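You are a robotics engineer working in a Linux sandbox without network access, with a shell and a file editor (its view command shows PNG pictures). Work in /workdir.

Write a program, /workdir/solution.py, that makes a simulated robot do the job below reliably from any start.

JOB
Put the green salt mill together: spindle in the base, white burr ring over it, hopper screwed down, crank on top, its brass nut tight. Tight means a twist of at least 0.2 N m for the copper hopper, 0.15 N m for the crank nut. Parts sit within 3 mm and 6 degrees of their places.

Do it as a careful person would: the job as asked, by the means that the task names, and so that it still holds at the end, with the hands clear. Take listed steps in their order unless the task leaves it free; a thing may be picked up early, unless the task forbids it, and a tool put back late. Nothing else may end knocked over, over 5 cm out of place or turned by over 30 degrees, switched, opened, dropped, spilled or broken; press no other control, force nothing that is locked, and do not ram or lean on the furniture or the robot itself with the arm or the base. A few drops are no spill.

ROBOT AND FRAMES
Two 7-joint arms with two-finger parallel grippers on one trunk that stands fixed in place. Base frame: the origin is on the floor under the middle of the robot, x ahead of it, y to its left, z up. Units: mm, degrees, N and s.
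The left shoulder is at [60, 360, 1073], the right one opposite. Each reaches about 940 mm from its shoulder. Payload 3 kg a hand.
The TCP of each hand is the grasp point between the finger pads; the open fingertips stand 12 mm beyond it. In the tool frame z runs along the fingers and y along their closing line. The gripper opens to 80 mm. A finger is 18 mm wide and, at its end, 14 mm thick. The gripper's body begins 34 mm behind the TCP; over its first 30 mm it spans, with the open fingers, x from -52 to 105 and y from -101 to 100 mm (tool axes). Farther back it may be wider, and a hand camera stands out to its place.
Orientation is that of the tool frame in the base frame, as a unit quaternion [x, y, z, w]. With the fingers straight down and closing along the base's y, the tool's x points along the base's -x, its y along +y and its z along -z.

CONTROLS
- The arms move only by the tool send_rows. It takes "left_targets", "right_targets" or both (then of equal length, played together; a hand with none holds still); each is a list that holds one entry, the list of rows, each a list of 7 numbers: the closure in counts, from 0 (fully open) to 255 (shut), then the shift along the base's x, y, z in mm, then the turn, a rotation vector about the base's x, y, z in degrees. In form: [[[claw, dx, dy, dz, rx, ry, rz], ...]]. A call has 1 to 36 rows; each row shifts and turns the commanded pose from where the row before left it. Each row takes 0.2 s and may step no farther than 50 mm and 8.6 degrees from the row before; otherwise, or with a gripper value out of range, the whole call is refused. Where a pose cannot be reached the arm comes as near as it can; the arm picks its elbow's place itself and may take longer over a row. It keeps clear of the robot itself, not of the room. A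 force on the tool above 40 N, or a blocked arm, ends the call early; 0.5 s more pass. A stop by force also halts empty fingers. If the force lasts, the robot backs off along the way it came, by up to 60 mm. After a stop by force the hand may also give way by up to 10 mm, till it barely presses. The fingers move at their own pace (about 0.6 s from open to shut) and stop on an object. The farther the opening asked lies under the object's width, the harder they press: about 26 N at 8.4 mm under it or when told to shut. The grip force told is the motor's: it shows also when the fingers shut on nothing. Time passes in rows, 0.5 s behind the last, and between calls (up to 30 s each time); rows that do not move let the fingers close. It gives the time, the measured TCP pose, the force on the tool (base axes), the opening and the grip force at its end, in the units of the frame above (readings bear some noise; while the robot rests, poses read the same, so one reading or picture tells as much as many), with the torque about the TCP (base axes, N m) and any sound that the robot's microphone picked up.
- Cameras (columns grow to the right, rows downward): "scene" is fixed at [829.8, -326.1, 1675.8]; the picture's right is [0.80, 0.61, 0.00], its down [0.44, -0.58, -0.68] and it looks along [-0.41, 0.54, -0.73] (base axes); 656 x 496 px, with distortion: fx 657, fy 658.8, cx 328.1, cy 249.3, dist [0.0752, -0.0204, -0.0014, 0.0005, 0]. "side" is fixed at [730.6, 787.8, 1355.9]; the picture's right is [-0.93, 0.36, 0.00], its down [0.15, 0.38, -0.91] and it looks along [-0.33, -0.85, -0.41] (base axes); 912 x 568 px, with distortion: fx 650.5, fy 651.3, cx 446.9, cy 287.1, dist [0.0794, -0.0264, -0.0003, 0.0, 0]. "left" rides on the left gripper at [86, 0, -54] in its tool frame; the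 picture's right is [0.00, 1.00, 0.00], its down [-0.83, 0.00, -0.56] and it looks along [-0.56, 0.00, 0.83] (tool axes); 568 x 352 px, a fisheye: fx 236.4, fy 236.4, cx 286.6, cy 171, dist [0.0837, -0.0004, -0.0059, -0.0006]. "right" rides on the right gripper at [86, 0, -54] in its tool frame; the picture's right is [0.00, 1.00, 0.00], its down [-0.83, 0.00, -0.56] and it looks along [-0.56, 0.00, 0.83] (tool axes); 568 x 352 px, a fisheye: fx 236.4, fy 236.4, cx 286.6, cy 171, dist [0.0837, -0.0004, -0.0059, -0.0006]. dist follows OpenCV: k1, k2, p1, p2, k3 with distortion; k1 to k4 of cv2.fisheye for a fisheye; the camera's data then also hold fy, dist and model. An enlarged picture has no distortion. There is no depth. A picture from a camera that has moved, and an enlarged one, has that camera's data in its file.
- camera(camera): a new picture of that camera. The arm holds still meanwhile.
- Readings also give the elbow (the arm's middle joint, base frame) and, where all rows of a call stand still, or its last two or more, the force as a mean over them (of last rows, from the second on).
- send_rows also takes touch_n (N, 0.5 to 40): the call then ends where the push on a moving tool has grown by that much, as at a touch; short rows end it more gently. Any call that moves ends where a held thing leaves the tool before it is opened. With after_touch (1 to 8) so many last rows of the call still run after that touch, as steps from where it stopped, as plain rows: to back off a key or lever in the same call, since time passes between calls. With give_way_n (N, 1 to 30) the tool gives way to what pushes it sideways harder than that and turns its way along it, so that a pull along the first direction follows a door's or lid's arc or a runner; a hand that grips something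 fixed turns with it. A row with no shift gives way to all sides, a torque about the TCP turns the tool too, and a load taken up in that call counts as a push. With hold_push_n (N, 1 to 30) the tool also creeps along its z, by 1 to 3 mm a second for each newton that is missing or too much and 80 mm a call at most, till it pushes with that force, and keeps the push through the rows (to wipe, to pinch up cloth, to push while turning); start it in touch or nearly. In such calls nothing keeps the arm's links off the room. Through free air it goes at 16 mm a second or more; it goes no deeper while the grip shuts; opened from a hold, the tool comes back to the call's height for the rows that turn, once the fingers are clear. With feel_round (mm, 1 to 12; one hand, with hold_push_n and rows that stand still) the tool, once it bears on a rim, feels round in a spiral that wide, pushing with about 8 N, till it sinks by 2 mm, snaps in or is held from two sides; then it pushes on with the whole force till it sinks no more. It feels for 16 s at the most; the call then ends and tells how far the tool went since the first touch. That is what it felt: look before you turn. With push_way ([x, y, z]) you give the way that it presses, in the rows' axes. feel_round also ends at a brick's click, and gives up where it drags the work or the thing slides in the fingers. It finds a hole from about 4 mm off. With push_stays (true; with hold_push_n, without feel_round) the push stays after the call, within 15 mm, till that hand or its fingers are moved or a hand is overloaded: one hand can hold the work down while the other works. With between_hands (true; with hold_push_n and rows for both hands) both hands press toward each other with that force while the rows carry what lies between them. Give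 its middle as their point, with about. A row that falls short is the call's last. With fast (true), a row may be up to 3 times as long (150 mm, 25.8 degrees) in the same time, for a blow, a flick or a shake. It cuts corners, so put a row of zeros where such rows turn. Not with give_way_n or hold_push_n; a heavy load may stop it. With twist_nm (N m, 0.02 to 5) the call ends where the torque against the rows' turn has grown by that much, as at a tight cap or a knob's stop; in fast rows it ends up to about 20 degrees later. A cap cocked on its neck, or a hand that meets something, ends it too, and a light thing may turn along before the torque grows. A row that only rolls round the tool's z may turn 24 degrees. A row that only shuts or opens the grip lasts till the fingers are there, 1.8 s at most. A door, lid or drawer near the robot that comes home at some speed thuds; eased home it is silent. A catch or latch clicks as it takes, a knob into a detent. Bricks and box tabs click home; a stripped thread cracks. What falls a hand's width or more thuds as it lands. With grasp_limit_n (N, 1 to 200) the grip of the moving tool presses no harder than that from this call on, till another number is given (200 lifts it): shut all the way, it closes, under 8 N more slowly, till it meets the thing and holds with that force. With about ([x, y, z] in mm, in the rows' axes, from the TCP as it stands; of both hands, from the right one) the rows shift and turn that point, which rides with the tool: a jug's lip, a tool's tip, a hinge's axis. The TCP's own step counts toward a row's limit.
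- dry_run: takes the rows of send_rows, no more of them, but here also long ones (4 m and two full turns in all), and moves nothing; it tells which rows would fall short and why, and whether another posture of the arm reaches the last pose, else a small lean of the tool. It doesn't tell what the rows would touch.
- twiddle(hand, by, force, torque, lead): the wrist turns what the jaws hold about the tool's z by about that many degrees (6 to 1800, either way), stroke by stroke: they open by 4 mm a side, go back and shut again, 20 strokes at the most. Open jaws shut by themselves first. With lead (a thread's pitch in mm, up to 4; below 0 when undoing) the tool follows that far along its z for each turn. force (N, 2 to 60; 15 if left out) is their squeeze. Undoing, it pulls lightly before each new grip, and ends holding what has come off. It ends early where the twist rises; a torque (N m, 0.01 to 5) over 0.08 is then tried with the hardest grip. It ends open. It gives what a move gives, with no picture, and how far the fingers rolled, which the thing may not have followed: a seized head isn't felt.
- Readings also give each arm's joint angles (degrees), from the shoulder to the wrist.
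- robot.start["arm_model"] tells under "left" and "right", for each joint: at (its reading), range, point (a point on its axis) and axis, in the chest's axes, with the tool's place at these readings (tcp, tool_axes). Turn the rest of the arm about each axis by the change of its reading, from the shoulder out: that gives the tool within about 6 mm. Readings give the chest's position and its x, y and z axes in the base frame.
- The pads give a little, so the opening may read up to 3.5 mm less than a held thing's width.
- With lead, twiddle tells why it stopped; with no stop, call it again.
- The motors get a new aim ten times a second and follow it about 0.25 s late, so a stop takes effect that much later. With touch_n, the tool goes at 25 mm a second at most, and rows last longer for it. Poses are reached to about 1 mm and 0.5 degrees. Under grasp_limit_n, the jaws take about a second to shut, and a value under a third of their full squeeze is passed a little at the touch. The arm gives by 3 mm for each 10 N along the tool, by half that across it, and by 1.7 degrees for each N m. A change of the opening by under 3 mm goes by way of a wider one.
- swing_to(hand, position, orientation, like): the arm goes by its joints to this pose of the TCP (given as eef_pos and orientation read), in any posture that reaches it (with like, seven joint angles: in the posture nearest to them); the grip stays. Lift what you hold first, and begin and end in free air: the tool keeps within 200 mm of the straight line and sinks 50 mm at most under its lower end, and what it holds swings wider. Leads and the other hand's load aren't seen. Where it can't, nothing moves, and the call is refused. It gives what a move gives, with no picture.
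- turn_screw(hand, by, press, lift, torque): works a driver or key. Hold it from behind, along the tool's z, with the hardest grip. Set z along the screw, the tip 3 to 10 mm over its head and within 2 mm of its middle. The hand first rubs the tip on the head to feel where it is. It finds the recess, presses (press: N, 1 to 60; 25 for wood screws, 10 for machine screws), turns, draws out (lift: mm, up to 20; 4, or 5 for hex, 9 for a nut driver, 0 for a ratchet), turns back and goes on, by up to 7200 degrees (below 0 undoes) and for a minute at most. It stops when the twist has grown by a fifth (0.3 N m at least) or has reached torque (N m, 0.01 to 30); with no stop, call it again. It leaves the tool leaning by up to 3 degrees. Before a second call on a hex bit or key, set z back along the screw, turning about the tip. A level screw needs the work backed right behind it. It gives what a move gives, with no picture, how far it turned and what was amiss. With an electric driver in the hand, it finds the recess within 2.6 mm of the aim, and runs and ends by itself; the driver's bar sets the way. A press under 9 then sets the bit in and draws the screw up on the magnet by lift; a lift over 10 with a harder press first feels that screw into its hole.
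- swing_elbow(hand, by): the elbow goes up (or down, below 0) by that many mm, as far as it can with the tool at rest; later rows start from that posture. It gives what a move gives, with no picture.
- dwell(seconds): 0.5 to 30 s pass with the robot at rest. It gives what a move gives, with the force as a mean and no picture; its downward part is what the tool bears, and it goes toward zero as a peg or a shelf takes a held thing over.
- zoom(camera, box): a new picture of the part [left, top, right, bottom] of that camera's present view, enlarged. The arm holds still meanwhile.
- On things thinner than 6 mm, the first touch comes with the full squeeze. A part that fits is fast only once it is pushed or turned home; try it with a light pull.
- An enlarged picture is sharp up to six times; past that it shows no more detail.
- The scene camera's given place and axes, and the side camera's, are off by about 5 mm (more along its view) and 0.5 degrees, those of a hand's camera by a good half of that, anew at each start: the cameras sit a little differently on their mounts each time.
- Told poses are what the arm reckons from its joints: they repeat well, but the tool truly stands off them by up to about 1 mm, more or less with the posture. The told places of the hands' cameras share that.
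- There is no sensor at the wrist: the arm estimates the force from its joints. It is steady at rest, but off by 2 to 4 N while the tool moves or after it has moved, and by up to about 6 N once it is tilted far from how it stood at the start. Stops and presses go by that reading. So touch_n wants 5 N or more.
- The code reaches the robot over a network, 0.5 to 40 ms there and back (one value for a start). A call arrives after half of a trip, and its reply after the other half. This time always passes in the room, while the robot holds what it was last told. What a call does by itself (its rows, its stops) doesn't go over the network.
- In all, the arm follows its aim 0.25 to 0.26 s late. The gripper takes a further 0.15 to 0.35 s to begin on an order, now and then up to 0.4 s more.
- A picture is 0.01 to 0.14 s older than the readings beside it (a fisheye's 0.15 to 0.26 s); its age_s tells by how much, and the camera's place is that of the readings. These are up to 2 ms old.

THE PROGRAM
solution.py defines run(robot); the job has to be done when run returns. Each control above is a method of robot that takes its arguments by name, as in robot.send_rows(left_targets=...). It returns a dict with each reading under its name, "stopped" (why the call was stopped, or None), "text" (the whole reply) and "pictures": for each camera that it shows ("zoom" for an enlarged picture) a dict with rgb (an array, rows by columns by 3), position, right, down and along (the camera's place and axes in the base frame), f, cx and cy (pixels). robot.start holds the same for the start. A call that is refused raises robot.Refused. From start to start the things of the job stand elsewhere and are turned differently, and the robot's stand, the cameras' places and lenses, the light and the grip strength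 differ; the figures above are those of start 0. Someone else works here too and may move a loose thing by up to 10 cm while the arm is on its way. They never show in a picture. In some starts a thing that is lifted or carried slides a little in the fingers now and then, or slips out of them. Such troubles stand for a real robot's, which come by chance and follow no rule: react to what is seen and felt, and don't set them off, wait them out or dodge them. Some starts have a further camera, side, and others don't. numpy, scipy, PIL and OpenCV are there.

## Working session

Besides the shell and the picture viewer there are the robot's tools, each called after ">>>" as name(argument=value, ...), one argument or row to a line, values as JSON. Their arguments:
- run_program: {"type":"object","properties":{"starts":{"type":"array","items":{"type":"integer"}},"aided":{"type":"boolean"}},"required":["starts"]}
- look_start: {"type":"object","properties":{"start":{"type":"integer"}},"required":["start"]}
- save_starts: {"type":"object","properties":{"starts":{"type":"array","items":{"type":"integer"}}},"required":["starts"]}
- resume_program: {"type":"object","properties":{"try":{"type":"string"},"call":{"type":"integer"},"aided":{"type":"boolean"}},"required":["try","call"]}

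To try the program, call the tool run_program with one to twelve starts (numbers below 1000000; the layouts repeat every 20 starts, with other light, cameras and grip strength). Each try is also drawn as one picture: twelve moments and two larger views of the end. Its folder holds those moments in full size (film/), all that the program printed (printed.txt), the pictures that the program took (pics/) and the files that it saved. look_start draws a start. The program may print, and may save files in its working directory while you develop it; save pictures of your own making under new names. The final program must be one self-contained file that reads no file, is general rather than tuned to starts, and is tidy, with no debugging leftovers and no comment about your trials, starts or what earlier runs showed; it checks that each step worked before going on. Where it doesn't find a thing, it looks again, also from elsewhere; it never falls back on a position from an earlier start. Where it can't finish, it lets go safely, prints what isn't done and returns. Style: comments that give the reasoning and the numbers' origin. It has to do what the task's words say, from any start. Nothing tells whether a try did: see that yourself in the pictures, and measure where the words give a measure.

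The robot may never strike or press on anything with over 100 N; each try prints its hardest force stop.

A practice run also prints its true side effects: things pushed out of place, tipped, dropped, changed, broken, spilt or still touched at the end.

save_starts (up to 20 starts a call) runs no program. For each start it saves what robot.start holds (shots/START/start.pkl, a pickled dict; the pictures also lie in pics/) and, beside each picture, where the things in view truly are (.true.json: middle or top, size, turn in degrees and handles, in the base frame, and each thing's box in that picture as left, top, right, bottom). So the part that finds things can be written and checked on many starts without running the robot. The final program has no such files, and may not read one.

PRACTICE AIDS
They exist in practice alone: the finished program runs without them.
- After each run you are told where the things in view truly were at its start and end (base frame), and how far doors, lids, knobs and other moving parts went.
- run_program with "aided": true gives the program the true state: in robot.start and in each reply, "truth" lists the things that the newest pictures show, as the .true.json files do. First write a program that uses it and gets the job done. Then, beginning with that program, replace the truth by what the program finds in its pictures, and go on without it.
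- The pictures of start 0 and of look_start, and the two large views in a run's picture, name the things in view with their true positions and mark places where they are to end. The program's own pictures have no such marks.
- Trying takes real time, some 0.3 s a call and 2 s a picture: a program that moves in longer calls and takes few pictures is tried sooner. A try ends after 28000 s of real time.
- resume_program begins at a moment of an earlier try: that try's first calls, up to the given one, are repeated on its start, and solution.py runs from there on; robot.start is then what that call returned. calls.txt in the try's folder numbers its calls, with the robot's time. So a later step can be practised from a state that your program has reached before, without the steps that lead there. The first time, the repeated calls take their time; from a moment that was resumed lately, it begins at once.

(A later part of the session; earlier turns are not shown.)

```bash
cd /workdir; cat src/3_vision.py src/4_arm.py
```

```text
# ---------------------------------------------------------------------------
# Seeing: shapes are matched to the edges of a picture. Only an edge's
# direction counts, so the light and the colour cast do not matter.
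# ---------------------------------------------------------------------------

def sample(image, where):
    """The image's values at an (n, m, 2) array of pixel places; zero outside it."""
    where = np.asarray(where, np.float32)
    return np.vstack([cv2.remap(image, where[k:k + 30000], None, cv2.INTER_LINEAR)
                      for k in range(0, len(where), 30000)])


def camera_pose(picture):
    axes = np.array([picture["right"], picture["down"], picture["along"]], float).T
    return Pose(picture["position"], Rotation.from_matrix(axes).as_matrix())


class View:
    """A picture with its camera. In the way, as (shape, pose): its own hand; all blockers."""

    def __init__(self, picture):
        self.rgb = np.asarray(picture["rgb"])
        self.camera = camera_pose(picture)
        self.focal = np.array([picture["f"], picture.get("fy", picture["f"])], np.float32)
        self.centre = np.array([picture["cx"], picture["cy"]], np.float32)
        self.model, self.dist = picture.get("model"), picture.get("dist")
        self.hand, self.blockers, self.tool = [], [], None
        # The root evens out the contrast of black, green and white parts.
        self.tones = np.sqrt(self.rgb.astype(np.float32) / 255 + 0.01)
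        self._fields = {}

    def project(self, points):
        q = (np.asarray(points, np.float32) - self.camera.p.astype(np.float32)) \
            @ self.camera.R.astype(np.float32)
        xy = q[..., :2] / np.maximum(q[..., 2:], 1e-3)
        if self.model is not None:
            k = [float(v) for v in self.dist]
            r = np.maximum(np.linalg.norm(xy, axis=-1, keepdims=True), 1e-6)
            if self.model == "fisheye":
                a = np.arctan(r)
                xy = xy / r * a * np.polyval(k[::-1] + [1], a * a)
            else:
                r2, x, y = np.minimum(r * r, 2), xy[..., :1], xy[..., 1:]
                xy = xy * np.polyval([k[4], k[1], k[0], 1], r2) + np.concatenate(
                    [2 * k[2] * x * y + k[3] * (r2 + 2 * x * x),
                     2 * k[3] * x * y + k[2] * (r2 + 2 * y * y)], axis=-1)
        return xy * self.focal + self.centre

    def contains(self, pixels, margin=3):
        return ((pixels >= margin) & (pixels < np.array(self.rgb.shape[1::-1]) - margin)).all(-1)

    def scale(self, point):
        """Pixels for each mm at that point."""
        offset = point - self.camera.p
        depth = np.linalg.norm(offset) if self.model == "fisheye" else offset @ self.camera.axis
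        return float(self.focal[0] / max(depth, 20))

    def normals(self, points, tangents):
        along = unit(self.project(points + 0.25 * tangents) - self.project(points - 0.25 * tangents))
        return along[..., ::-1] * (-1, 1)

    def field(self, spread):
        """Edge directions as doubled angles, of length up to 1, smeared over spread pixels."""
        spread = 2 ** (round(2 * np.log2(spread)) / 2) if spread > 0.8 else 0
        if 0 not in self._fields:
            smooth = cv2.GaussianBlur(self.tones, (0, 0), 0.9)
            gx = cv2.Sobel(smooth, cv2.CV_32F, 1, 0) / 8
            gy = cv2.Sobel(smooth, cv2.CV_32F, 0, 1) / 8
            power = (gx * gx + gy * gy).sum(2)
            # Most of any picture is blank, so the median is its grain.
            grain = 6 * np.median(power) + 1e-5
            self._fields[0] = (np.dstack([(gx * gx - gy * gy).sum(2), (2 * gx * gy).sum(2)])
                               / (power + grain)[..., None]).astype(np.float32)
        if spread not in self._fields:
            self._fields[spread] = cv2.GaussianBlur(self._fields[0], (0, 0), spread)
        return self._fields[spread]

    def roughness(self):
        """0 where the picture is blank or softly shaded, up to 1 on the edges of things."""
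        smooth = cv2.GaussianBlur(self.tones, (0, 0), 1.2)
        slope = np.hypot(*(cv2.Sobel(smooth, cv2.CV_32F, k, 1 - k) / 8 for k in (0, 1))).max(2)
        return np.clip((slope - 3 * np.median(slope) - 0.001) / 0.005, 0, 1)

    def paleness(self):
        """1 where the picture is about as light as the white table top."""
        light = cv2.GaussianBlur(self.tones.min(2), (0, 0), 2)
        return (light > 0.78 * np.percentile(light, 88)).astype(np.float32)

    def around(self, image, points, mm):
        """An image's mean within about mm of the points."""
        spread = mm * self.scale(points.mean(0))
        return sample(cv2.GaussianBlur(image, (0, 0), spread), self.project(points)[:, None])[:, 0]

    def agreement(self, points, tangents, slack=0.0):
        """For (n, m, 3) edge points: how well the picture's edges run along them, -1 to 1."""
        normal = self.normals(points, tangents)
        found = sample(self.field(slack * self.scale(points.reshape(-1, 3).mean(0))),
                       self.project(points))
        return (found[..., 0] * (normal[..., 0] ** 2 - normal[..., 1] ** 2)
                + found[..., 1] * 2 * normal[..., 0] * normal[..., 1])

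    def nearest_edges(self, pixels, normals, reach):
        """Offset along each normal to the best edge within reach pixels, and its weight."""
        steps = np.arange(-reach - 1, reach + 1.01, 0.5)
        if "smooth" not in self._fields:
            self._fields["smooth"] = cv2.GaussianBlur(self.tones, (0, 0), 1.0)
        values = sample(self._fields["smooth"], pixels[:, None] + steps[:, None] * normals[:, None])
        slope, steps = np.linalg.norm(values[:, 2:] - values[:, :-2], axis=2), steps[1:-1]
        peaks = slope[:, 1:-1] * ((slope[:, 1:-1] >= slope[:, 2:]) & (slope[:, 1:-1] > slope[:, :-2]))
        best = (peaks * np.exp(-0.5 * (steps[1:-1] / reach) ** 2)).argmax(1)
        rows = np.arange(len(pixels))
        a, b, c = slope[rows, best], slope[rows, best + 1], slope[rows, best + 2]
        offset = steps[best + 1] + np.clip(0.25 * (a - c) / np.minimum(a - 2 * b + c, -1e-9), -0.5, 0.5)
        there = sample(self.field(0), (pixels + offset[:, None] * normals)[:, None])[:, 0]
        along = (there[:, 0] * (normals[:, 0] ** 2 - normals[:, 1] ** 2)
                 + there[:, 1] * 2 * normals[:, 0] * normals[:, 1])
        return offset, np.clip(along, 0, 1) ** 2 * (peaks[rows, best] > 0)

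    def edges_of(self, shape, pose):
        points, tangents = shape.edges(pose, self.camera.p, self.blockers)
        inside = self.contains(self.project(pose(points)))
        return points[inside], tangents[inside]


class Freedom:
    """One way in which a pose is unsure: a shift along, or with `about` a turn round, a way.

    span is how far to search on either side; the fit takes half of it as the likely error.
    """

    def __init__(self, way, span, about=None):
        self.way, self.span, self.about = unit(way), span, about

    def moved(self, pose, by):
        if self.about is None:
            return pose.shifted(self.way * by)
        return pose.turned(self.way * by, self.about)

    def rate(self, points):
        if self.about is None:
            return np.tile(self.way, (len(points), 1))
        return np.cross(self.way, points - self.about) * np.pi / 180


def shifts(*spans, axes=np.eye(3)):
    return [Freedom(axes[:, k], span) for k, span in enumerate(spans) if span]


def match(shape, pose, views):
    """The share of the shape's visible edges that the pictures confirm."""
    scores = []
    for view in views:
        points, tangents = view.edges_of(shape, pose)
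        if len(points):
            scores.append(view.agreement(pose(points)[None], (tangents @ pose.R.T)[None])[0])
    return float(np.hstack(scores).mean()) if sum(map(len, scores)) > 15 else 0.0


def scan(shape, pose, views, freedoms, step, keep=1):
    """The best poses on a grid whose neighbours lie about step mm apart."""
    edges = [(view, *view.edges_of(shape, pose)) for view in views]
    edges = [(view, points[::1 + len(points) // 150], tangents[::1 + len(points) // 150])
             for view, points, tangents in edges if len(points)]
    if not edges:
        return [pose]
    cloud = pose(np.vstack([points for _, points, _ in edges]))
    R, p, sizes = pose.R[None], pose.p[None], []
    for freedom in freedoms:
        speed = np.sqrt((freedom.rate(cloud) ** 2).sum(1).mean())
        n = int(round(freedom.span * speed / step))
        moves = [freedom.moved(Pose(), by)
                 for by in np.linspace(-1, 1, 2 * n + 1) * freedom.span * (n > 0)]
        turns, places = np.array([m.R for m in moves]), np.array([m.p for m in moves])
        p = (np.einsum("mij,nj->nmi", turns, p) + places).reshape(-1, 3)
        R = np.einsum("mij,njk->nmik", turns, R).reshape(-1, 3, 3)
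        sizes.append(len(moves))
    score = np.zeros(len(p))
    for view, points, tangents in edges:
        for k in range(0, len(p), 4000):
            axes = R[k:k + 4000].transpose(0, 2, 1)
            score[k:k + 4000] += view.agreement(points @ axes + p[k:k + 4000, None],
                                                tangents @ axes, 0.6 * step).sum(1)
    cells = np.array(np.unravel_index(np.arange(len(p)), sizes)).T
    best = []
    while len(best) < keep and np.isfinite(score.max()):
        k = score.argmax()
        best.append(Pose(p[k], R[k]))
        score[np.abs(cells - cells[k]).max(1) <= 1] = -np.inf
    return best


def refine(shape, pose, views, freedoms, reach):
    """Draw the shape's edges onto the nearest picture edges, from reach mm down to 0.3."""
    total = np.zeros(len(freedoms))
    likely = np.diag([2 / freedom.span for freedom in freedoms])
    edges = [(view, *view.edges_of(shape, pose)) for view in views]
    for width in np.geomspace(max(reach, 0.3), 0.3, 5):
        rates, offsets, weights = [], [], []
        for view, points, tangents in edges:
            if len(points) < 5:
                continue
            points, scale = pose(points), view.scale(pose(points).mean(0))
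            pixels, normals = view.project(points), view.normals(points, tangents @ pose.R.T)
            offset, weight = view.nearest_edges(pixels, normals, max(2, round(width * scale)))
            noise = max(0.6, 0.25 * width * scale)
            rates.append(np.array([((view.project(points + 0.1 * freedom.rate(points)) - pixels)
                                    * normals).sum(1) * 10 for freedom in freedoms]).T / noise)
            offsets.append(offset / noise)
            weights.append(weight)
        if not rates:
            break
        rates, offsets, weights = np.vstack(rates), np.hstack(offsets), np.hstack(weights)
        move = np.zeros(len(freedoms))
        for _ in range(8):
            # Neighbouring points err alike, so each counts as a tenth of a measurement.
            w = np.sqrt(0.1 * weights / (1 + (rates @ move - offsets) ** 2))
            move = np.linalg.lstsq(np.vstack([rates * w[:, None], likely]),
                                   np.r_[offsets * w, -likely @ total], rcond=None)[0]
        for freedom, by in zip(freedoms, move):
            pose = freedom.moved(pose, by)
        total += move
    return pose


def fit(shape, guess, views, freedoms, step=1.0, keep=4):
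    """The pose near the guess that suits the pictures best, and how well it does."""
    poses = [refine(shape, pose, views, freedoms, step)
             for pose in scan(shape, guess, views, freedoms, step, keep)]
    scores = [match(shape, pose, views) for pose in poses]
    pose = refine(shape, poses[int(np.argmax(scores))], views, freedoms, 0.4)
    return pose, match(shape, pose, views)


def plainest(fits):
    """Of fits with ever more freedom, the first one that no later one clearly beats.

    One picture tells distance poorly, so a free fit can gain a little by going far astray.
    """
    best = None
    for pose, score in fits:
        if best is None or score > best[1] + 0.07:
            best = pose, score
    return best


def spots(shape, rest, view, places, is_round, step, keep):
    """The likeliest poses of a resting shape among places on the table, step mm apart."""
    # Counted from the direction to the camera, a shape looks much the same at all places.
    away = turn(EZ * np.degrees(np.arctan2(*(places - view.camera.p).T[1::-1]))[:, None])
    typical = np.argsort(np.linalg.norm(places - view.camera.p, axis=1))[len(places) // 2]
    reach = np.sqrt((rest(shape.cloud)[:, :2] ** 2).sum(1).mean())
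    spins = [0] if is_round else np.linspace(0, 360, int(2 * np.pi * reach / step), False)
    models = [Pose(R=turn(EZ * spin)) @ rest for spin in spins]
    scores = []
    for model in models:
        points, tangents = shape.edges(Pose(places[typical], away[typical]) @ model, view.camera.p)
        some = slice(None, None, 1 + len(points) // (90 if is_round else 60))
        axes = away.transpose(0, 2, 1)
        scores.append(view.agreement(model(points[some]) @ axes + places[:, None],
                                     tangents[some] @ model.R.T @ axes, 0.5 * step).mean(1))
    score, spin = np.max(scores, axis=0), np.argmax(scores, axis=0)
    best = []
    while len(best) < keep and score.max() > 0:
        k = score.argmax()
        best.append(Pose(places[k], away[k]) @ models[spin[k]])
        score[np.linalg.norm(places - places[k], axis=1) < 12] = 0
    return best


def tint_of(shape, pose, view):
    """The shape's colour against that of the table round it."""
    points = shape.cloud[::1 + len(shape.cloud) // 300]
    points = pose(points[~shape.hides(points, pose.inverse()(view.camera.p))])
    middle = np.r_[points.mean(0)[:2], points[:, 2].min()]
    around = np.array([middle + r * heading(a) for a in range(0, 360, 10) for r in (45, 70, 95)])
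    colours = []
    for where in view.project(points), view.project(around):
        where = where[view.contains(where)].astype(int)
        colours.append(np.log(view.rgb[where[:, 1], where[:, 0]] + 8.0).reshape(-1, 3))
    if min(map(len, colours)) < 3:
        return np.full(2, np.inf)
    # The table is the brighter half of the surroundings; the rest is shadow, floor or things.
    table = colours[1][colours[1].sum(1) >= np.median(colours[1].sum(1))]
    own, white = (np.median(c[:, [0, 2]] - c[:, [1]], axis=0) for c in (colours[0], table))
    return own - white


# ---------------------------------------------------------------------------
# Moving
# ---------------------------------------------------------------------------

DOWN = np.diag([-1.0, 1.0, -1.0])     # fingers down, closing along the base's y
SHUT = 255


class Trouble(Exception):
    """A step did not go as planned."""


class Lost(Trouble):
    """A thing was not seen from any lookout."""


def facing(yaw, tilt=0.0):
    """Fingers down, turned by yaw; with tilt they point ahead, the camera passing under."""
    return turn(EZ * yaw) @ DOWN @ turn(-EY * tilt)


def closure_for(width):
    return int(round(SHUT * (1 - min(width, 80) / 80)))


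def opening_for(part):
    return part.width + 16


def wrist_of(hand):
    return hand(-210 * EZ)


class Arm:
    def __init__(self, robot, name, readings):
        self.robot, self.name, self.readings = robot, name, readings
        self.side = 1 if name == "left" else -1
        self.shoulder = np.array(readings["chest position"]) + robot.start["arm_model"][name]["point"][0]
        self.fisheye = View(robot.start["pictures"][name])
        self.aim = self.pose          # the commanded pose, which rows start from
        self.closure = 0
        self.part = self.held = None  # what it holds, and that part's pose in the tool frame
        self.misses = 0               # insertions tried with this grip
        self.told_mount = self.mount = self.pose.inverse() @ self.fisheye.camera
        self.calibrated = self.at_rest = False

    @property
    def pose(self):
        return Pose(self.readings[self.name + "_eef_pos"],
                    Rotation.from_quat(self.readings[self.name + "_orientation"]).as_matrix())

    @property
    def width(self):
        return self.readings[self.name + "_width"]

    @property
    def force(self):
        return np.array(self.readings[self.name + "_wrist_force"])

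    @property
    def torque(self):
        return np.array(self.readings[self.name + "_ft_torque"])

    def call(self, control, **arguments):
        reply = getattr(self.robot, control)(**arguments)
        self.readings.update(reply)
        self.at_rest = False
        return reply

    def rest(self, seconds=0.8):
        """A picture is up to 0.26 s older than its pose, so the arm must have settled."""
        if not self.at_rest:
            self.call("dwell", seconds=seconds)
            self.at_rest = True

    def easy_yaw(self, point):
        """The yaw at which the last joint is in the middle of its range (+-164) there."""
        return bearing(np.asarray(point) - self.shoulder) - 45 * self.side

    def yaw_of(self, pose):
        """A pose's turn about its own axis, counted so as not to pass the joint's stop."""
        level = swing(pose.axis, -EZ) @ pose.R
        middle = self.easy_yaw(pose.p)
        return middle + wrap(bearing(-level[:, 0]) - middle)

    def rows_to(self, start, goal, step, turn_step=8.0, eased=False):
        yaws = self.yaw_of(start), self.yaw_of(goal)
        leans = turn_of(swing(-EZ, start.axis)), turn_of(swing(-EZ, goal.axis))
        degrees = np.hypot(yaws[1] - yaws[0], np.linalg.norm(leans[1] - leans[0]))
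        n = int(max(1, np.ceil(np.linalg.norm(goal.p - start.p) / step), np.ceil(degrees / turn_step)))
        # Half steps at both ends ease the hand in and out of the move.
        shares = np.r_[0, (np.arange(n) + 0.5) / n, 1] if eased else np.linspace(0, 1, n + 1)
        axes = [turn(leans[0] + s * (leans[1] - leans[0])) @ facing(yaws[0] + s * (yaws[1] - yaws[0]))
                for s in shares]
        return [[self.closure, *(goal.p - start.p) * (shares[k + 1] - shares[k]),
                 *turn_of(axes[k + 1] @ axes[k].T)] for k in range(len(shares) - 1)]

    def is_at(self, goal, mm):
        return np.linalg.norm(self.pose.p - goal.p) < mm and turn_between(self.pose, goal) < 0.6 * mm

    def play(self, rows, **options):
        """Send rows; returns why they were stopped, or None."""
        for k in range(0, len(rows), 36):
            part = [[float(v) for v in row] for row in rows[k:k + 36]]
            stopped = self.call("send_rows", **{self.name + "_targets": [part]}, **options)["stopped"]
            for row in part:
                self.aim = Pose(self.aim.p + row[1:4], turn(row[4:]) @ self.aim.R)
            # Over many rows the commanded pose drifts from this reckoning of it.
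            if stopped or not self.is_at(self.aim, 1.5):
                self.aim = self.pose
            if stopped:
                return stopped
        return None

    def can_reach(self, *goals):
        rows, start = [], self.aim
        for goal in goals:
            rows, start = rows + self.rows_to(start, goal, 400, 45), goal
        try:
            reply = self.robot.dry_run(**{self.name + "_targets": [np.array(rows).tolist()]})
        except self.robot.Refused:
            return False
        return "fall short" not in reply["text"]

    def still(self, n=1):
        return [[self.closure, 0, 0, 0, 0, 0, 0]] * n

    def move(self, goal, step=35.0, turn_step=8.0, **options):
        return self.play(self.rows_to(self.aim, goal, step, turn_step), **options)

    def go(self, *goals, step=35.0):
        """Move through free air; being stopped or falling short is trouble."""
        rows, start = [], self.aim
        for goal in goals:
            rows, start = rows + self.rows_to(start, goal, step, eased=True), goal
        stopped = self.play(rows + self.still())
        if not stopped and not self.is_at(start, 2):
            stopped = self.play(self.rows_to(self.aim, start, 10) + self.still())
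        if stopped:
            raise Trouble(f"the {self.name} arm was stopped: {stopped}")
        if not self.is_at(start, 6):
            raise Trouble(f"the {self.name} arm fell short of its goal")

    def feel_to(self, goal, force=10, step=5.0):
        """Move slowly; a touch ends the move. Returns how far short of the goal it is."""
        self.move(goal, step, turn_step=3, touch_n=force)
        return float(np.linalg.norm(self.pose.p - goal.p))

    def creep(self, goal):
        if np.linalg.norm(goal.p - self.aim.p) > 0.1 or turn_between(goal, self.aim) > 0.1:
            stopped = self.move(goal, 5, turn_step=3, touch_n=10)
            if not self.is_at(goal, 3 if stopped else 6):
                raise Trouble(f"the {self.name} hand did not get through: {stopped or 'out of reach'}")

    def settle_at(self, goal, tolerance=0.4):
        """The joints stick about 0.5 mm off their aim; come again until it is less."""
        for _ in range(4):
            self.rest()
            error = goal.p - self.pose.p
            if np.linalg.norm(error[:2]) < tolerance and abs(error[2]) < 1:
                return
            lean = turn_of(goal.R @ self.pose.R.T)
            if np.linalg.norm(error) > 0.9 or np.linalg.norm(lean) > 0.4:
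                self.aim = self.pose
            self.play(self.rows_to(self.aim, goal.shifted(3 * EZ), 5)
                      + self.rows_to(goal.shifted(3 * EZ), goal, 1.5))
        self.rest()

    def open_to(self, width):
        self.closure = closure_for(width)
        self.play(self.still(2))

    def shut(self, force=200):
        self.closure = SHUT
        self.play(self.still(3), grasp_limit_n=force)

    def let_go(self):
        self.open_to(opening_for(self.part))
        self.part = None

    def grips(self, part):
        """Whether the fingers are shut on something as wide as the part (they read a bit less)."""
        return self.closure == SHUT and -4 < self.width - part.width < 2

    def zoom(self, middle, half):
        """An enlarged picture of the hand's camera, half pixels to each side of middle."""
        self.rest()
        size = np.array(self.fisheye.rgb.shape[1::-1])
        half = float(np.clip(half, 30, size.min() / 2 - 1))
        middle = np.clip(middle, half, size - half)
        box = [int(round(v)) for v in (*(middle - half), *(middle + half))]
        view = View(self.robot.zoom(camera=self.name, box=box)["pictures"]["zoom"])
        # The camera's axes are told with one more digit than the tool's.
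        view.tool = Pose(self.pose.p, view.camera.R @ self.told_mount.R.T)
        view.camera = view.tool @ self.mount
        view.hand = [(Shape(boxes=PALM + fingers(self.width)), view.tool)]
        if self.part:
            view.hand.append((self.part.shape, view.tool @ self.held))
        return view

    def look(self, point, radius):
        """An enlarged picture of what lies within radius mm of a point."""
        self.rest()
        self.fisheye.camera = self.pose @ self.mount
        return self.zoom(self.fisheye.project(point), radius * self.fisheye.scale(point))

    def calibrate(self):
        """The camera sits some 3 mm off its told place; the pads show by how much."""
        if not self.calibrated:
            self.open_to(80)
            view = self.look(self.pose.p, 62)
            seen, score = fit(pad_edges(self.width), view.tool, [view], shifts(9, 9, 9))
            if score < 0.55:
                raise Trouble(f"the {self.name} camera does not make out its own fingers")
            self.mount = self.mount.shifted(-view.tool.inverse()(seen.p))
            self.calibrated = True
```

```bash
cd /workdir; cat src/5_table.py; sed -n 1,300p src/6_job.py
```

```text
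# ---------------------------------------------------------------------------
# Keeping track of what stands where
# ---------------------------------------------------------------------------

def table_grid(view, middle, radius, step):
    """Places step mm apart round the middle, at its height, that the view shows."""
    ticks = np.arange(-radius, radius, step)
    places = middle + np.array(np.meshgrid(ticks, ticks, [0])).reshape(3, -1).T
    ahead = (places - view.camera.p) @ view.camera.axis > 50
    return places[ahead & view.contains(view.project(places))]


def has_tint(part, pose, view):
    """Against the table, colours vary little with the light; strong ones vary most."""
    return part.tint is None or (np.linalg.norm(tint_of(part.shape, pose, view) - part.tint)
                                 < 0.17 + 0.25 * np.linalg.norm(part.tint))


class Table:
    """The things as last seen. The mill is the base with what has been fixed to it for good."""

    def __init__(self):
        self.mill = Part("mill", BASE, GREEN)
        self.middle = None      # where the mill was last seen, at the height of the table
        self.places = {}        # poses of the mill and of the loose parts
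        self.riders = {}        # poses, from the mill's middle, of the parts that are on it
        self.footing = []       # places where things have stood, so that there is table

    @property
    def level(self):
        return self.middle[2]

    def note(self, part, pose):
        self.places[part] = pose
        if part is self.mill:
            self.middle = pose.p
        place = np.r_[pose(part.middle)[:2], self.level]
        if all(apart(place, known) > 25 for known in self.footing):
            self.footing.append(place)

    def fix(self, part):
        """From now on the part counts as a piece of the mill's own shape."""
        del self.riders[part], self.places[self.mill]
        self.mill = Part("mill", self.mill.shape.topped(part.shape, part.seat), None)
        self.note(self.mill, Pose(self.middle))

    def pose_of(self, part):
        return self.places.get(part) or Pose(self.middle) @ self.riders[part]

    def things(self, but=None):
        parts = [*self.places, *(self.riders if self.mill in self.places else ())]
        return [(part.shape, self.pose_of(part)) for part in parts if part is not but]

    def cloud(self, but=None):
        return np.vstack([np.zeros((0, 3))] + [pose(shape.cloud) for shape, pose in self.things(but)])

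    def mill_cloud(self, radius, but=None):
        cloud = self.cloud(but)
        return cloud[np.hypot(*(cloud - self.middle)[:, :2].T) < radius]

    def fit(self, part, guess, view, freedoms, step, shape=None):
        view.blockers = view.hand + self.things(but=part)
        return fit(shape or part.shape, guess, [view], freedoms, step)

    def dropped(self, part, pose):
        """The pose straight down on the table."""
        return pose.shifted(EZ * (self.level - pose(part.shape.cloud)[:, 2].min()))

    def locate(self, part, guess, view, span, rise=0):
        """Fit a thing that rests on the table, up to span mm from the guess."""
        guess = self.dropped(part, guess)
        freedoms = shifts(span, span, rise)
        if not part.round or abs(guess.axis[2]) < 0.9:
            freedoms.insert(0, Freedom(EZ, 1.5 * span, guess(part.middle)))
        step = np.clip(2.5 / view.scale(guess.p), 1, 2)
        return self.fit(part, guess, view, freedoms, step)

    def in_sight(self, part, pose, view):
        view.blockers = view.hand + self.things(but=part)
        return len(view.edges_of(part.shape, pose)[0]) > 0.6 * len(part.shape.edges(pose, view.camera.p)[0])

    def review(self, view):
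        """Check off all that the view should show, and forget what is no longer there."""
        for part in [part for part, pose in self.places.items() if self.in_sight(part, pose, view)]:
            pose, score = self.locate(part, self.places.pop(part), view, 6)
            if score > part.sure - 0.1:
                self.note(part, pose)

    def unexplained(self, view):
        """The view's roughness with all known things wiped out."""
        rough = view.roughness()
        for shape, pose in self.things() + view.hand[1:]:
            points = pose(shape.cloud)
            if ((points - view.camera.p) @ view.camera.axis).min() > 20:
                hull = cv2.convexHull(view.project(points).astype(np.int32))
                cv2.fillPoly(rough, [hull], 0)
                cv2.polylines(rough, [hull], True, 0, 9)
        return rough

    def candidates(self, part, views, tilt, keep=10):
        """(score, pose), the best first, where the views may show the part resting at that tilt."""
        rest, found = part.resting(tilt), []
        is_round = part.round and tilt % 180 == 0
        step = min(part.radius / 5, 4 if is_round else 5)
        for view in views:
            # Only places on the table with unexplained edges near them are tried.
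            places = table_grid(view, self.middle, 450, step)
            if len(places):
                places = places[(view.around(self.unexplained(view), places + rest(part.middle), 8) > 0.04)
                                & (view.around(view.paleness(), places, part.radius) > 0.15)]
            for guess in spots(part.shape, rest, view, places, is_round, step, keep) if len(places) else ():
                if has_tint(part, guess, view) and self.in_sight(part, guess, view):
                    pose, score = self.locate(part, guess, view, step)
                    found.append((score, pose))
        found.sort(key=lambda candidate: -candidate[0])
        return [(score, pose) for k, (score, pose) in enumerate(found) if score > part.sure - 0.1
                and all(apart(pose.p, better.p) > 10 for _, better in found[:k])]

    def spot_base(self, view):
        """Find the base on a table of unknown height; its size tells how far off it is."""
        best = self.mill.sure, None
        for level in range(720, 1100, 40):
            places = table_grid(view, np.array([550.0, 0, level]), 550, 8)
            for guess in spots(BASE, Pose(), view, places, True, 8, 2) if len(places) else ():
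                if has_tint(self.mill, guess, view) and self.in_sight(self.mill, guess, view):
                    along = Freedom(guess.p - view.camera.p, 30)
                    pose, score = fit(BASE, guess, [view], [along] + shifts(5, 5), 3)
                    best = max(best, (score, pose), key=lambda candidate: candidate[0])
        if best[1]:
            self.note(self.mill, best[1])

    def clutter(self, view, rough, points):
        """How much the view shows under those points that is no part, such as a plate's rim.

        The other things on this table are at most 25 mm high.
        """
        points = points[points[:, 2] < self.level + 28] * (1, 1, 0) + EZ * self.level
        if not len(points):
            return 0.0
        return float(sample(rough, view.project([points + z * EZ for z in (0, 7, 14, 21)])).mean())


# ---------------------------------------------------------------------------
# The job
# ---------------------------------------------------------------------------

ATTEMPTS = 8
CLEARANCE = 30      # under a carried part, which may slide by half of that in the fingers
HOVER = 230         # TCP over the table when the hand is empty; the finished mill is 179 tall
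# Where a part is tried, in its play: ahead, which is along the camera's view, and aside.
PROBES = ((0, 0), (1, 0), (-1, 0), (0, 1), (0, -1), (2, 0), (-2, 0))
# Where the hand looks from: x, y from the mill and the hand's yaw.
LOOKOUTS = ((-150, 0, 0), (0, 130, 0), (0, -130, 0), (-200, 200, 0), (-200, -200, 0),
            (60, 0, 0), (0, 200, -90), (0, -200, 90))


class Job:
    def __init__(self, robot):
        self.robot = robot
        readings = dict(robot.start)
        self.arms = [Arm(robot, name, readings) for name in ("left", "right")]
        self.table = Table()
        self.active = None      # the arm that is out over the table
        self.done = []

    # ----- getting about -----

    def other(self, arm):
        return self.arms[arm is self.arms[0]]

    def stretch(self, arm, *points):
        return max(apart(arm.shoulder, point) for point in points)

    def safe_height(self, arm, *poses):
        """The TCP's height at which the hand and its load pass over all parts."""
        points = corners(BODY + fingers(80))
        if arm.part:
            points = np.vstack([points, arm.held(arm.part.shape.cloud)])
        hang = max(-(points @ pose.R[2]).min() for pose in poses)
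        # While a tilted hand turns, the ends of its palm dip.
        dip = 100 * np.sin(np.radians(max(angle_between(pose.axis, -EZ) for pose in poses))) - 20
        height = self.table.cloud()[:, 2].max(initial=self.table.level + hopper.height) + CLEARANCE
        height += max(hang, dip)
        return height if arm.part else max(height, self.table.level + HOVER)

    def rise(self, arm, height=None):
        height = height or self.safe_height(arm, arm.aim)
        if arm.aim.p[2] < height - 2:
            arm.go(raised(arm.aim, height), step=5 if arm.part else 18)

    def park(self, arm):
        goal = Pose((330, 500 * arm.side, self.table.level + 310), DOWN)
        if np.linalg.norm(arm.aim.p - goal.p) > 20:
            self.rise(arm)
            arm.go(goal)

    def take_turn(self, arm):
        if arm is not self.active:
            self.park(self.other(arm))
            self.active = arm

    def travel(self, arm, goal):
        """Up, across and gently down to the goal."""
        if apart(arm.aim.p, goal.p) > 10 or turn_between(arm.aim, goal) > 8:
            height = self.safe_height(arm, arm.aim, goal)
            self.rise(arm, height)
            arm.go(raised(goal, height), step=20 if arm.part else 35)
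        if goal.p[2] > arm.aim.p[2] + 10:
            arm.go(goal, step=18)
        arm.creep(goal)

    # ----- finding things -----

    def missing(self):
        at_hand = [*self.table.places, *self.table.riders, *self.done, *(arm.part for arm in self.arms)]
        return [part for part in (self.table.mill, hopper, crank, ring, spindle, nut)
                if part not in at_hand]

    def find_base(self):
        """The table's height is unknown so far, so the arms look from as high as they start."""
        table = self.table
        views = [View(picture) for picture in self.robot.start["pictures"].values()]
        for view in sorted(views, key=lambda view: view.model != "fisheye"):
            if table.middle is None:
                table.spot_base(view)
        for arm, x in itertools.product(self.arms, (550, 700, 400)):
            if table.middle is None:
                arm.go(Pose((x, 190 * arm.side, 1280), DOWN))
                arm.rest()
                for camera in (arm.name, "scene"):
                    table.spot_base(View(self.robot.camera(camera=camera)["pictures"][camera]))
        if table.middle is None:
            raise Trouble("the base is nowhere to be seen")
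        for arm in self.arms:
            arm.calibrate()
        arm = self.go_to_lookout(*LOOKOUTS[0])
        guess = table.places.pop(table.mill)
        view = arm.look(guess(EZ * 30), 90)
        along = Freedom(guess.p - view.camera.p, 35)
        pose, score = table.fit(table.mill, guess, view, [along] + shifts(22, 22), 2.5)
        table.footing.clear()
        if score > table.mill.sure:
            table.note(table.mill, pose)

    def go_to_lookout(self, x, y, yaw):
        goal = Pose(self.table.middle + (x, y, 340), facing(yaw))
        for arm in sorted(self.arms, key=lambda arm: (not arm.part, self.stretch(arm, goal.p))):
            if self.stretch(arm, goal.p) < 800:
                self.take_turn(arm)
                if arm.can_reach(goal):
                    self.travel(arm, goal)
                    return arm
        return None

    def search(self, arm, views):
        """Look in the views for all that is missing: standing first, then on its side."""
        table = self.table
        for lying in (False, True):
            for part in self.missing():
                if lying and not part.lying:
                    continue
                for score, pose in table.candidates(part, views, part.lying if lying else 0)[:3]:
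                    if score < 0.8 or lying:
                        view = arm.look(pose(part.middle), part.radius + 45)
                        readings = [table.locate(part, pose, view, 5)[::-1]]
                        if lying:
                            # From afar, a short standing part can pass for a lying one.
                            readings += table.candidates(part, [view], 0, keep=3)
                        score, pose = max(readings, key=lambda reading: reading[0])
                    if score > part.sure + 0.05:
                        table.note(part, pose)
                        break

    def survey(self, needed):
        """Go from lookout to lookout until nothing is missing."""
        for lookout in LOOKOUTS:
            arm = self.missing() and self.go_to_lookout(*lookout)
            if arm:
                views = [arm.zoom(arm.fisheye.centre + (shift, -10), 100) for shift in (-72, 72)]
                self.search(arm, views)
        for part in (self.table.mill, needed):
            if part in self.missing():
                raise Lost(f"the {part.name} is nowhere to be seen")

    def look_round(self, arm, point):
        """Bring all within 170 mm up to date: someone may have moved things meanwhile."""
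        view = arm.look(point, 170)
        self.table.review(view)
        self.search(arm, [view])
        return view

    # ----- picking up -----

    def grasps(self, part, pose):
        """Poses of the hand round the part, each with a cost for being unusual."""
        if abs(pose.axis[2]) < 0.5:
            ways = [(bearing(pose.axis) + back, 0) for back in (0, 180)]
        elif part is crank:
            # With its arm away from the camera, the camera sees the mill past it.
            ways = [(bearing(pose.R[:, 0]) + off, cost) for off, cost in
                    ((0, 0), (20, 7), (-20, 7), (180, 5), (160, 12), (200, 12))]
        else:
            ways = [(yaw, 0) for yaw in range(0, 360, 15)]
        # Only a hand tilted by 42 degrees passes the spindle and takes the ring right down.
        tilts = (-42, 0, -20, 20) if part is ring else (0, -15, 15, -30, 30)
        tips, floor = corners(fingers(part.width)), pose(part.shape.cloud)[:, 2].min()
        for (yaw, cost), tilt, (rank, grip) in itertools.product(ways, tilts, enumerate(part.grips)):
            hand = Pose(pose(EZ * grip), facing(yaw, tilt)) @ Pose(-EZ * PAD_MIDDLE)
            lift = max(0, floor + 1.6 - hand(tips)[:, 2].min())
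            yield hand.shifted(EZ * lift), cost + abs(tilt) / 4 + 1.5 * rank

    def plan_grasp(self, part, view=None):
        """The arm and pose with the most room round the hand; if possible, one that suits the mill."""
        table = self.table
        pose, others = table.pose_of(part), table.cloud(but=part)
        own, boxes = pose(part.shape.cloud), BODY + fingers(opening_for(part))
        rough = view and table.unexplained(view)
        plans = []
        for hand, cost in self.grasps(part, pose):
            room = min(gap(boxes, [hand.shifted(EZ * up) for up in range(0, 200, 20)], others),
                       2 * gap(BODY, [hand], own),
                       hand(corners(BODY))[:, 2].min() - table.level)
            if room > 2.5:
                cost += 90 / room
                if view:
                    cost += 60 * sum(table.clutter(view, rough, hand(points))
                                     for points in low_points(opening_for(part)))
                if not self.landing(part, hand.inverse() @ pose, 0, table.mill_cloud(56, but=part)):
                    cost += 50
                for arm in self.arms:
                    roll = abs(arm.yaw_of(hand) - arm.easy_yaw(hand.p))
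                    stretch = self.stretch(arm, wrist_of(hand), table.middle)
                    effort = (roll / 110) ** 3 + max(0, stretch - 550) / 40 + (arm is not self.active)
                    if view:
                        effort += min(turn_between(arm.aim, hand) / 30, 1.5)
                    if roll < 155 and self.stretch(arm, wrist_of(hand)) < 830:
                        plans.append((cost + effort, arm, hand))
        reachable = []
        for _, arm, hand in sorted(plans, key=lambda plan: plan[0])[:60]:
            self.take_turn(arm)
            if arm.can_reach(self.hover_for(hand), hand):
                if self.plan_placing(arm, part, hand.inverse() @ pose):
                    return arm, hand
                reachable.append((arm, hand))
                if len(reachable) > 12:
                    break
        if not reachable:
            raise Trouble(f"no hand gets at the {part.name}")
        self.take_turn(reachable[0][0])
        return reachable[0]

    def hover_for(self, hand):
        """Above a grasp; a hand that points ahead would look past the part, so it hangs straight."""
        R = swing(hand.axis, -EZ) @ hand.R if hand.R[2, 0] < 0 else hand.R
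        return Pose((*hand.p[:2], self.table.level + HOVER), R)

    def hover_over(self, part):
        """Come above the part, as often as it takes for the plan to suit what is seen there."""
        table = self.table
        for _ in range(4):
            self.survey(part)
            arm, hand = self.plan_grasp(part)
            arm.open_to(80)
            self.travel(arm, self.hover_for(hand))
            expected = table.places[part](part.middle)
            view = self.look_round(arm, expected)
            if not {part, table.mill} & {*self.missing()} and apart(table.places[part](part.middle), expected) < 30:
                return self.plan_grasp(part, view)
        raise Trouble(f"the {part.name} is never where it was seen")

    def see_loose(self, arm, part):
        """The last look is from just above the part, where the camera is most exact."""
        pose = self.table.places.pop(part)
        view = arm.look(pose(part.middle), part.radius + 8)
        pose, score = self.table.locate(part, pose, view, 6, rise=1.5)
        if score < part.sure:
            raise Trouble(f"the {part.name} is no longer there")
        self.table.places[part] = pose
        return pose

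    def pick(self, part):
        arm, hand = self.hover_over(part)
        pose = self.table.places[part]
        self.travel(arm, raised(hand, pose(part.shape.cloud)[:, 2].max() + 35))
        self.take(arm, part, self.see_loose(arm, part) @ pose.inverse() @ hand)

    def take(self, arm, part, hand):
        pose = self.table.pose_of(part)
        arm.open_to(opening_for(part))
        above = raised(hand, pose(part.shape.cloud)[:, 2].max() + 18)
        arm.creep(above)
        arm.settle_at(above)
        if arm.feel_to(hand, force=7, step=4) > 4:
            raise Trouble(f"the hand met something beside the {part.name}")
        arm.shut()
        if not arm.grips(part):
            raise Trouble(f"the fingers did not get hold of the {part.name}")
        self.table.places.pop(part, None)
        self.table.riders.pop(part, None)
        arm.part, arm.held, arm.misses = part, arm.pose.inverse() @ pose, 0
        arm.creep(arm.aim.shifted(EZ * 15))

    # ----- putting down -----

    def landing(self, part, held, yaw, others, place=None):
        """The part's pose when it bears on the mill, or on a place of the table, and the room
        between the hand and the other things then; None if there is none."""
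        table = self.table
        pose = Pose(table.middle + EZ * part.lands if place is None else place, turn(EZ * yaw))
        tips = (pose @ held.inverse())(corners(fingers(part.width)))[:, 2].min() - table.level
        if place is None and part is ring:
            # The fingers stop at the pocket's rim; by then the ring must be well inside it.
            pose = pose.shifted(EZ * max(0, 69.5 - tips))
            if pose.p[2] > table.level + 66.5:
                return None
        hand = pose @ held.inverse()
        room = min(gap(BODY, [hand.shifted(EZ * up) for up in range(0, 100, 20)], others),
                   hand(corners(BODY))[:, 2].min() - table.level - (0 if place is not None else 20))
        return (pose, room) if room > 1.5 and tips > -1 else None

    def plan_placing(self, arm, part, held, place=None):
        """How the part is best turned when it is put down, given its pose in the hand."""
        plans, others = [], self.table.cloud(but=part)
        for yaw in range(0, 360, 15):
            hand = Pose(self.table.middle if place is None else place, turn(EZ * yaw)) @ held.inverse()
            roll = abs(arm.yaw_of(hand) - arm.easy_yaw(hand.p))
            landing = roll < (120 if part is crank else 155) and self.landing(part, held, yaw, others, place)
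            if landing:
                pose, room = landing
                cost = 30 / room + (roll / 70) ** 2 + max(0, self.stretch(arm, wrist_of(hand)) - 620) / 50
                if part is crank and nut in self.table.places:
                    # The knob must not stand over the hand's way to the nut.
                    cost += max(0, 220 - apart(pose(EX * KNOB_X), self.table.places[nut].p)) / 10
                plans.append((cost, pose))
        for _, pose in sorted(plans, key=lambda plan: plan[0])[:10]:
            if arm.can_reach(self.lookout_for(held, pose), pose @ held.inverse()):
                return pose
        return None

    def lookout_for(self, held, pose):
        """The hand's pose with the part clear above the mill and the camera able to see both."""
        hand = raised(pose, self.table.mill_cloud(95)[:, 2].max() + CLEARANCE) @ held.inverse()
```

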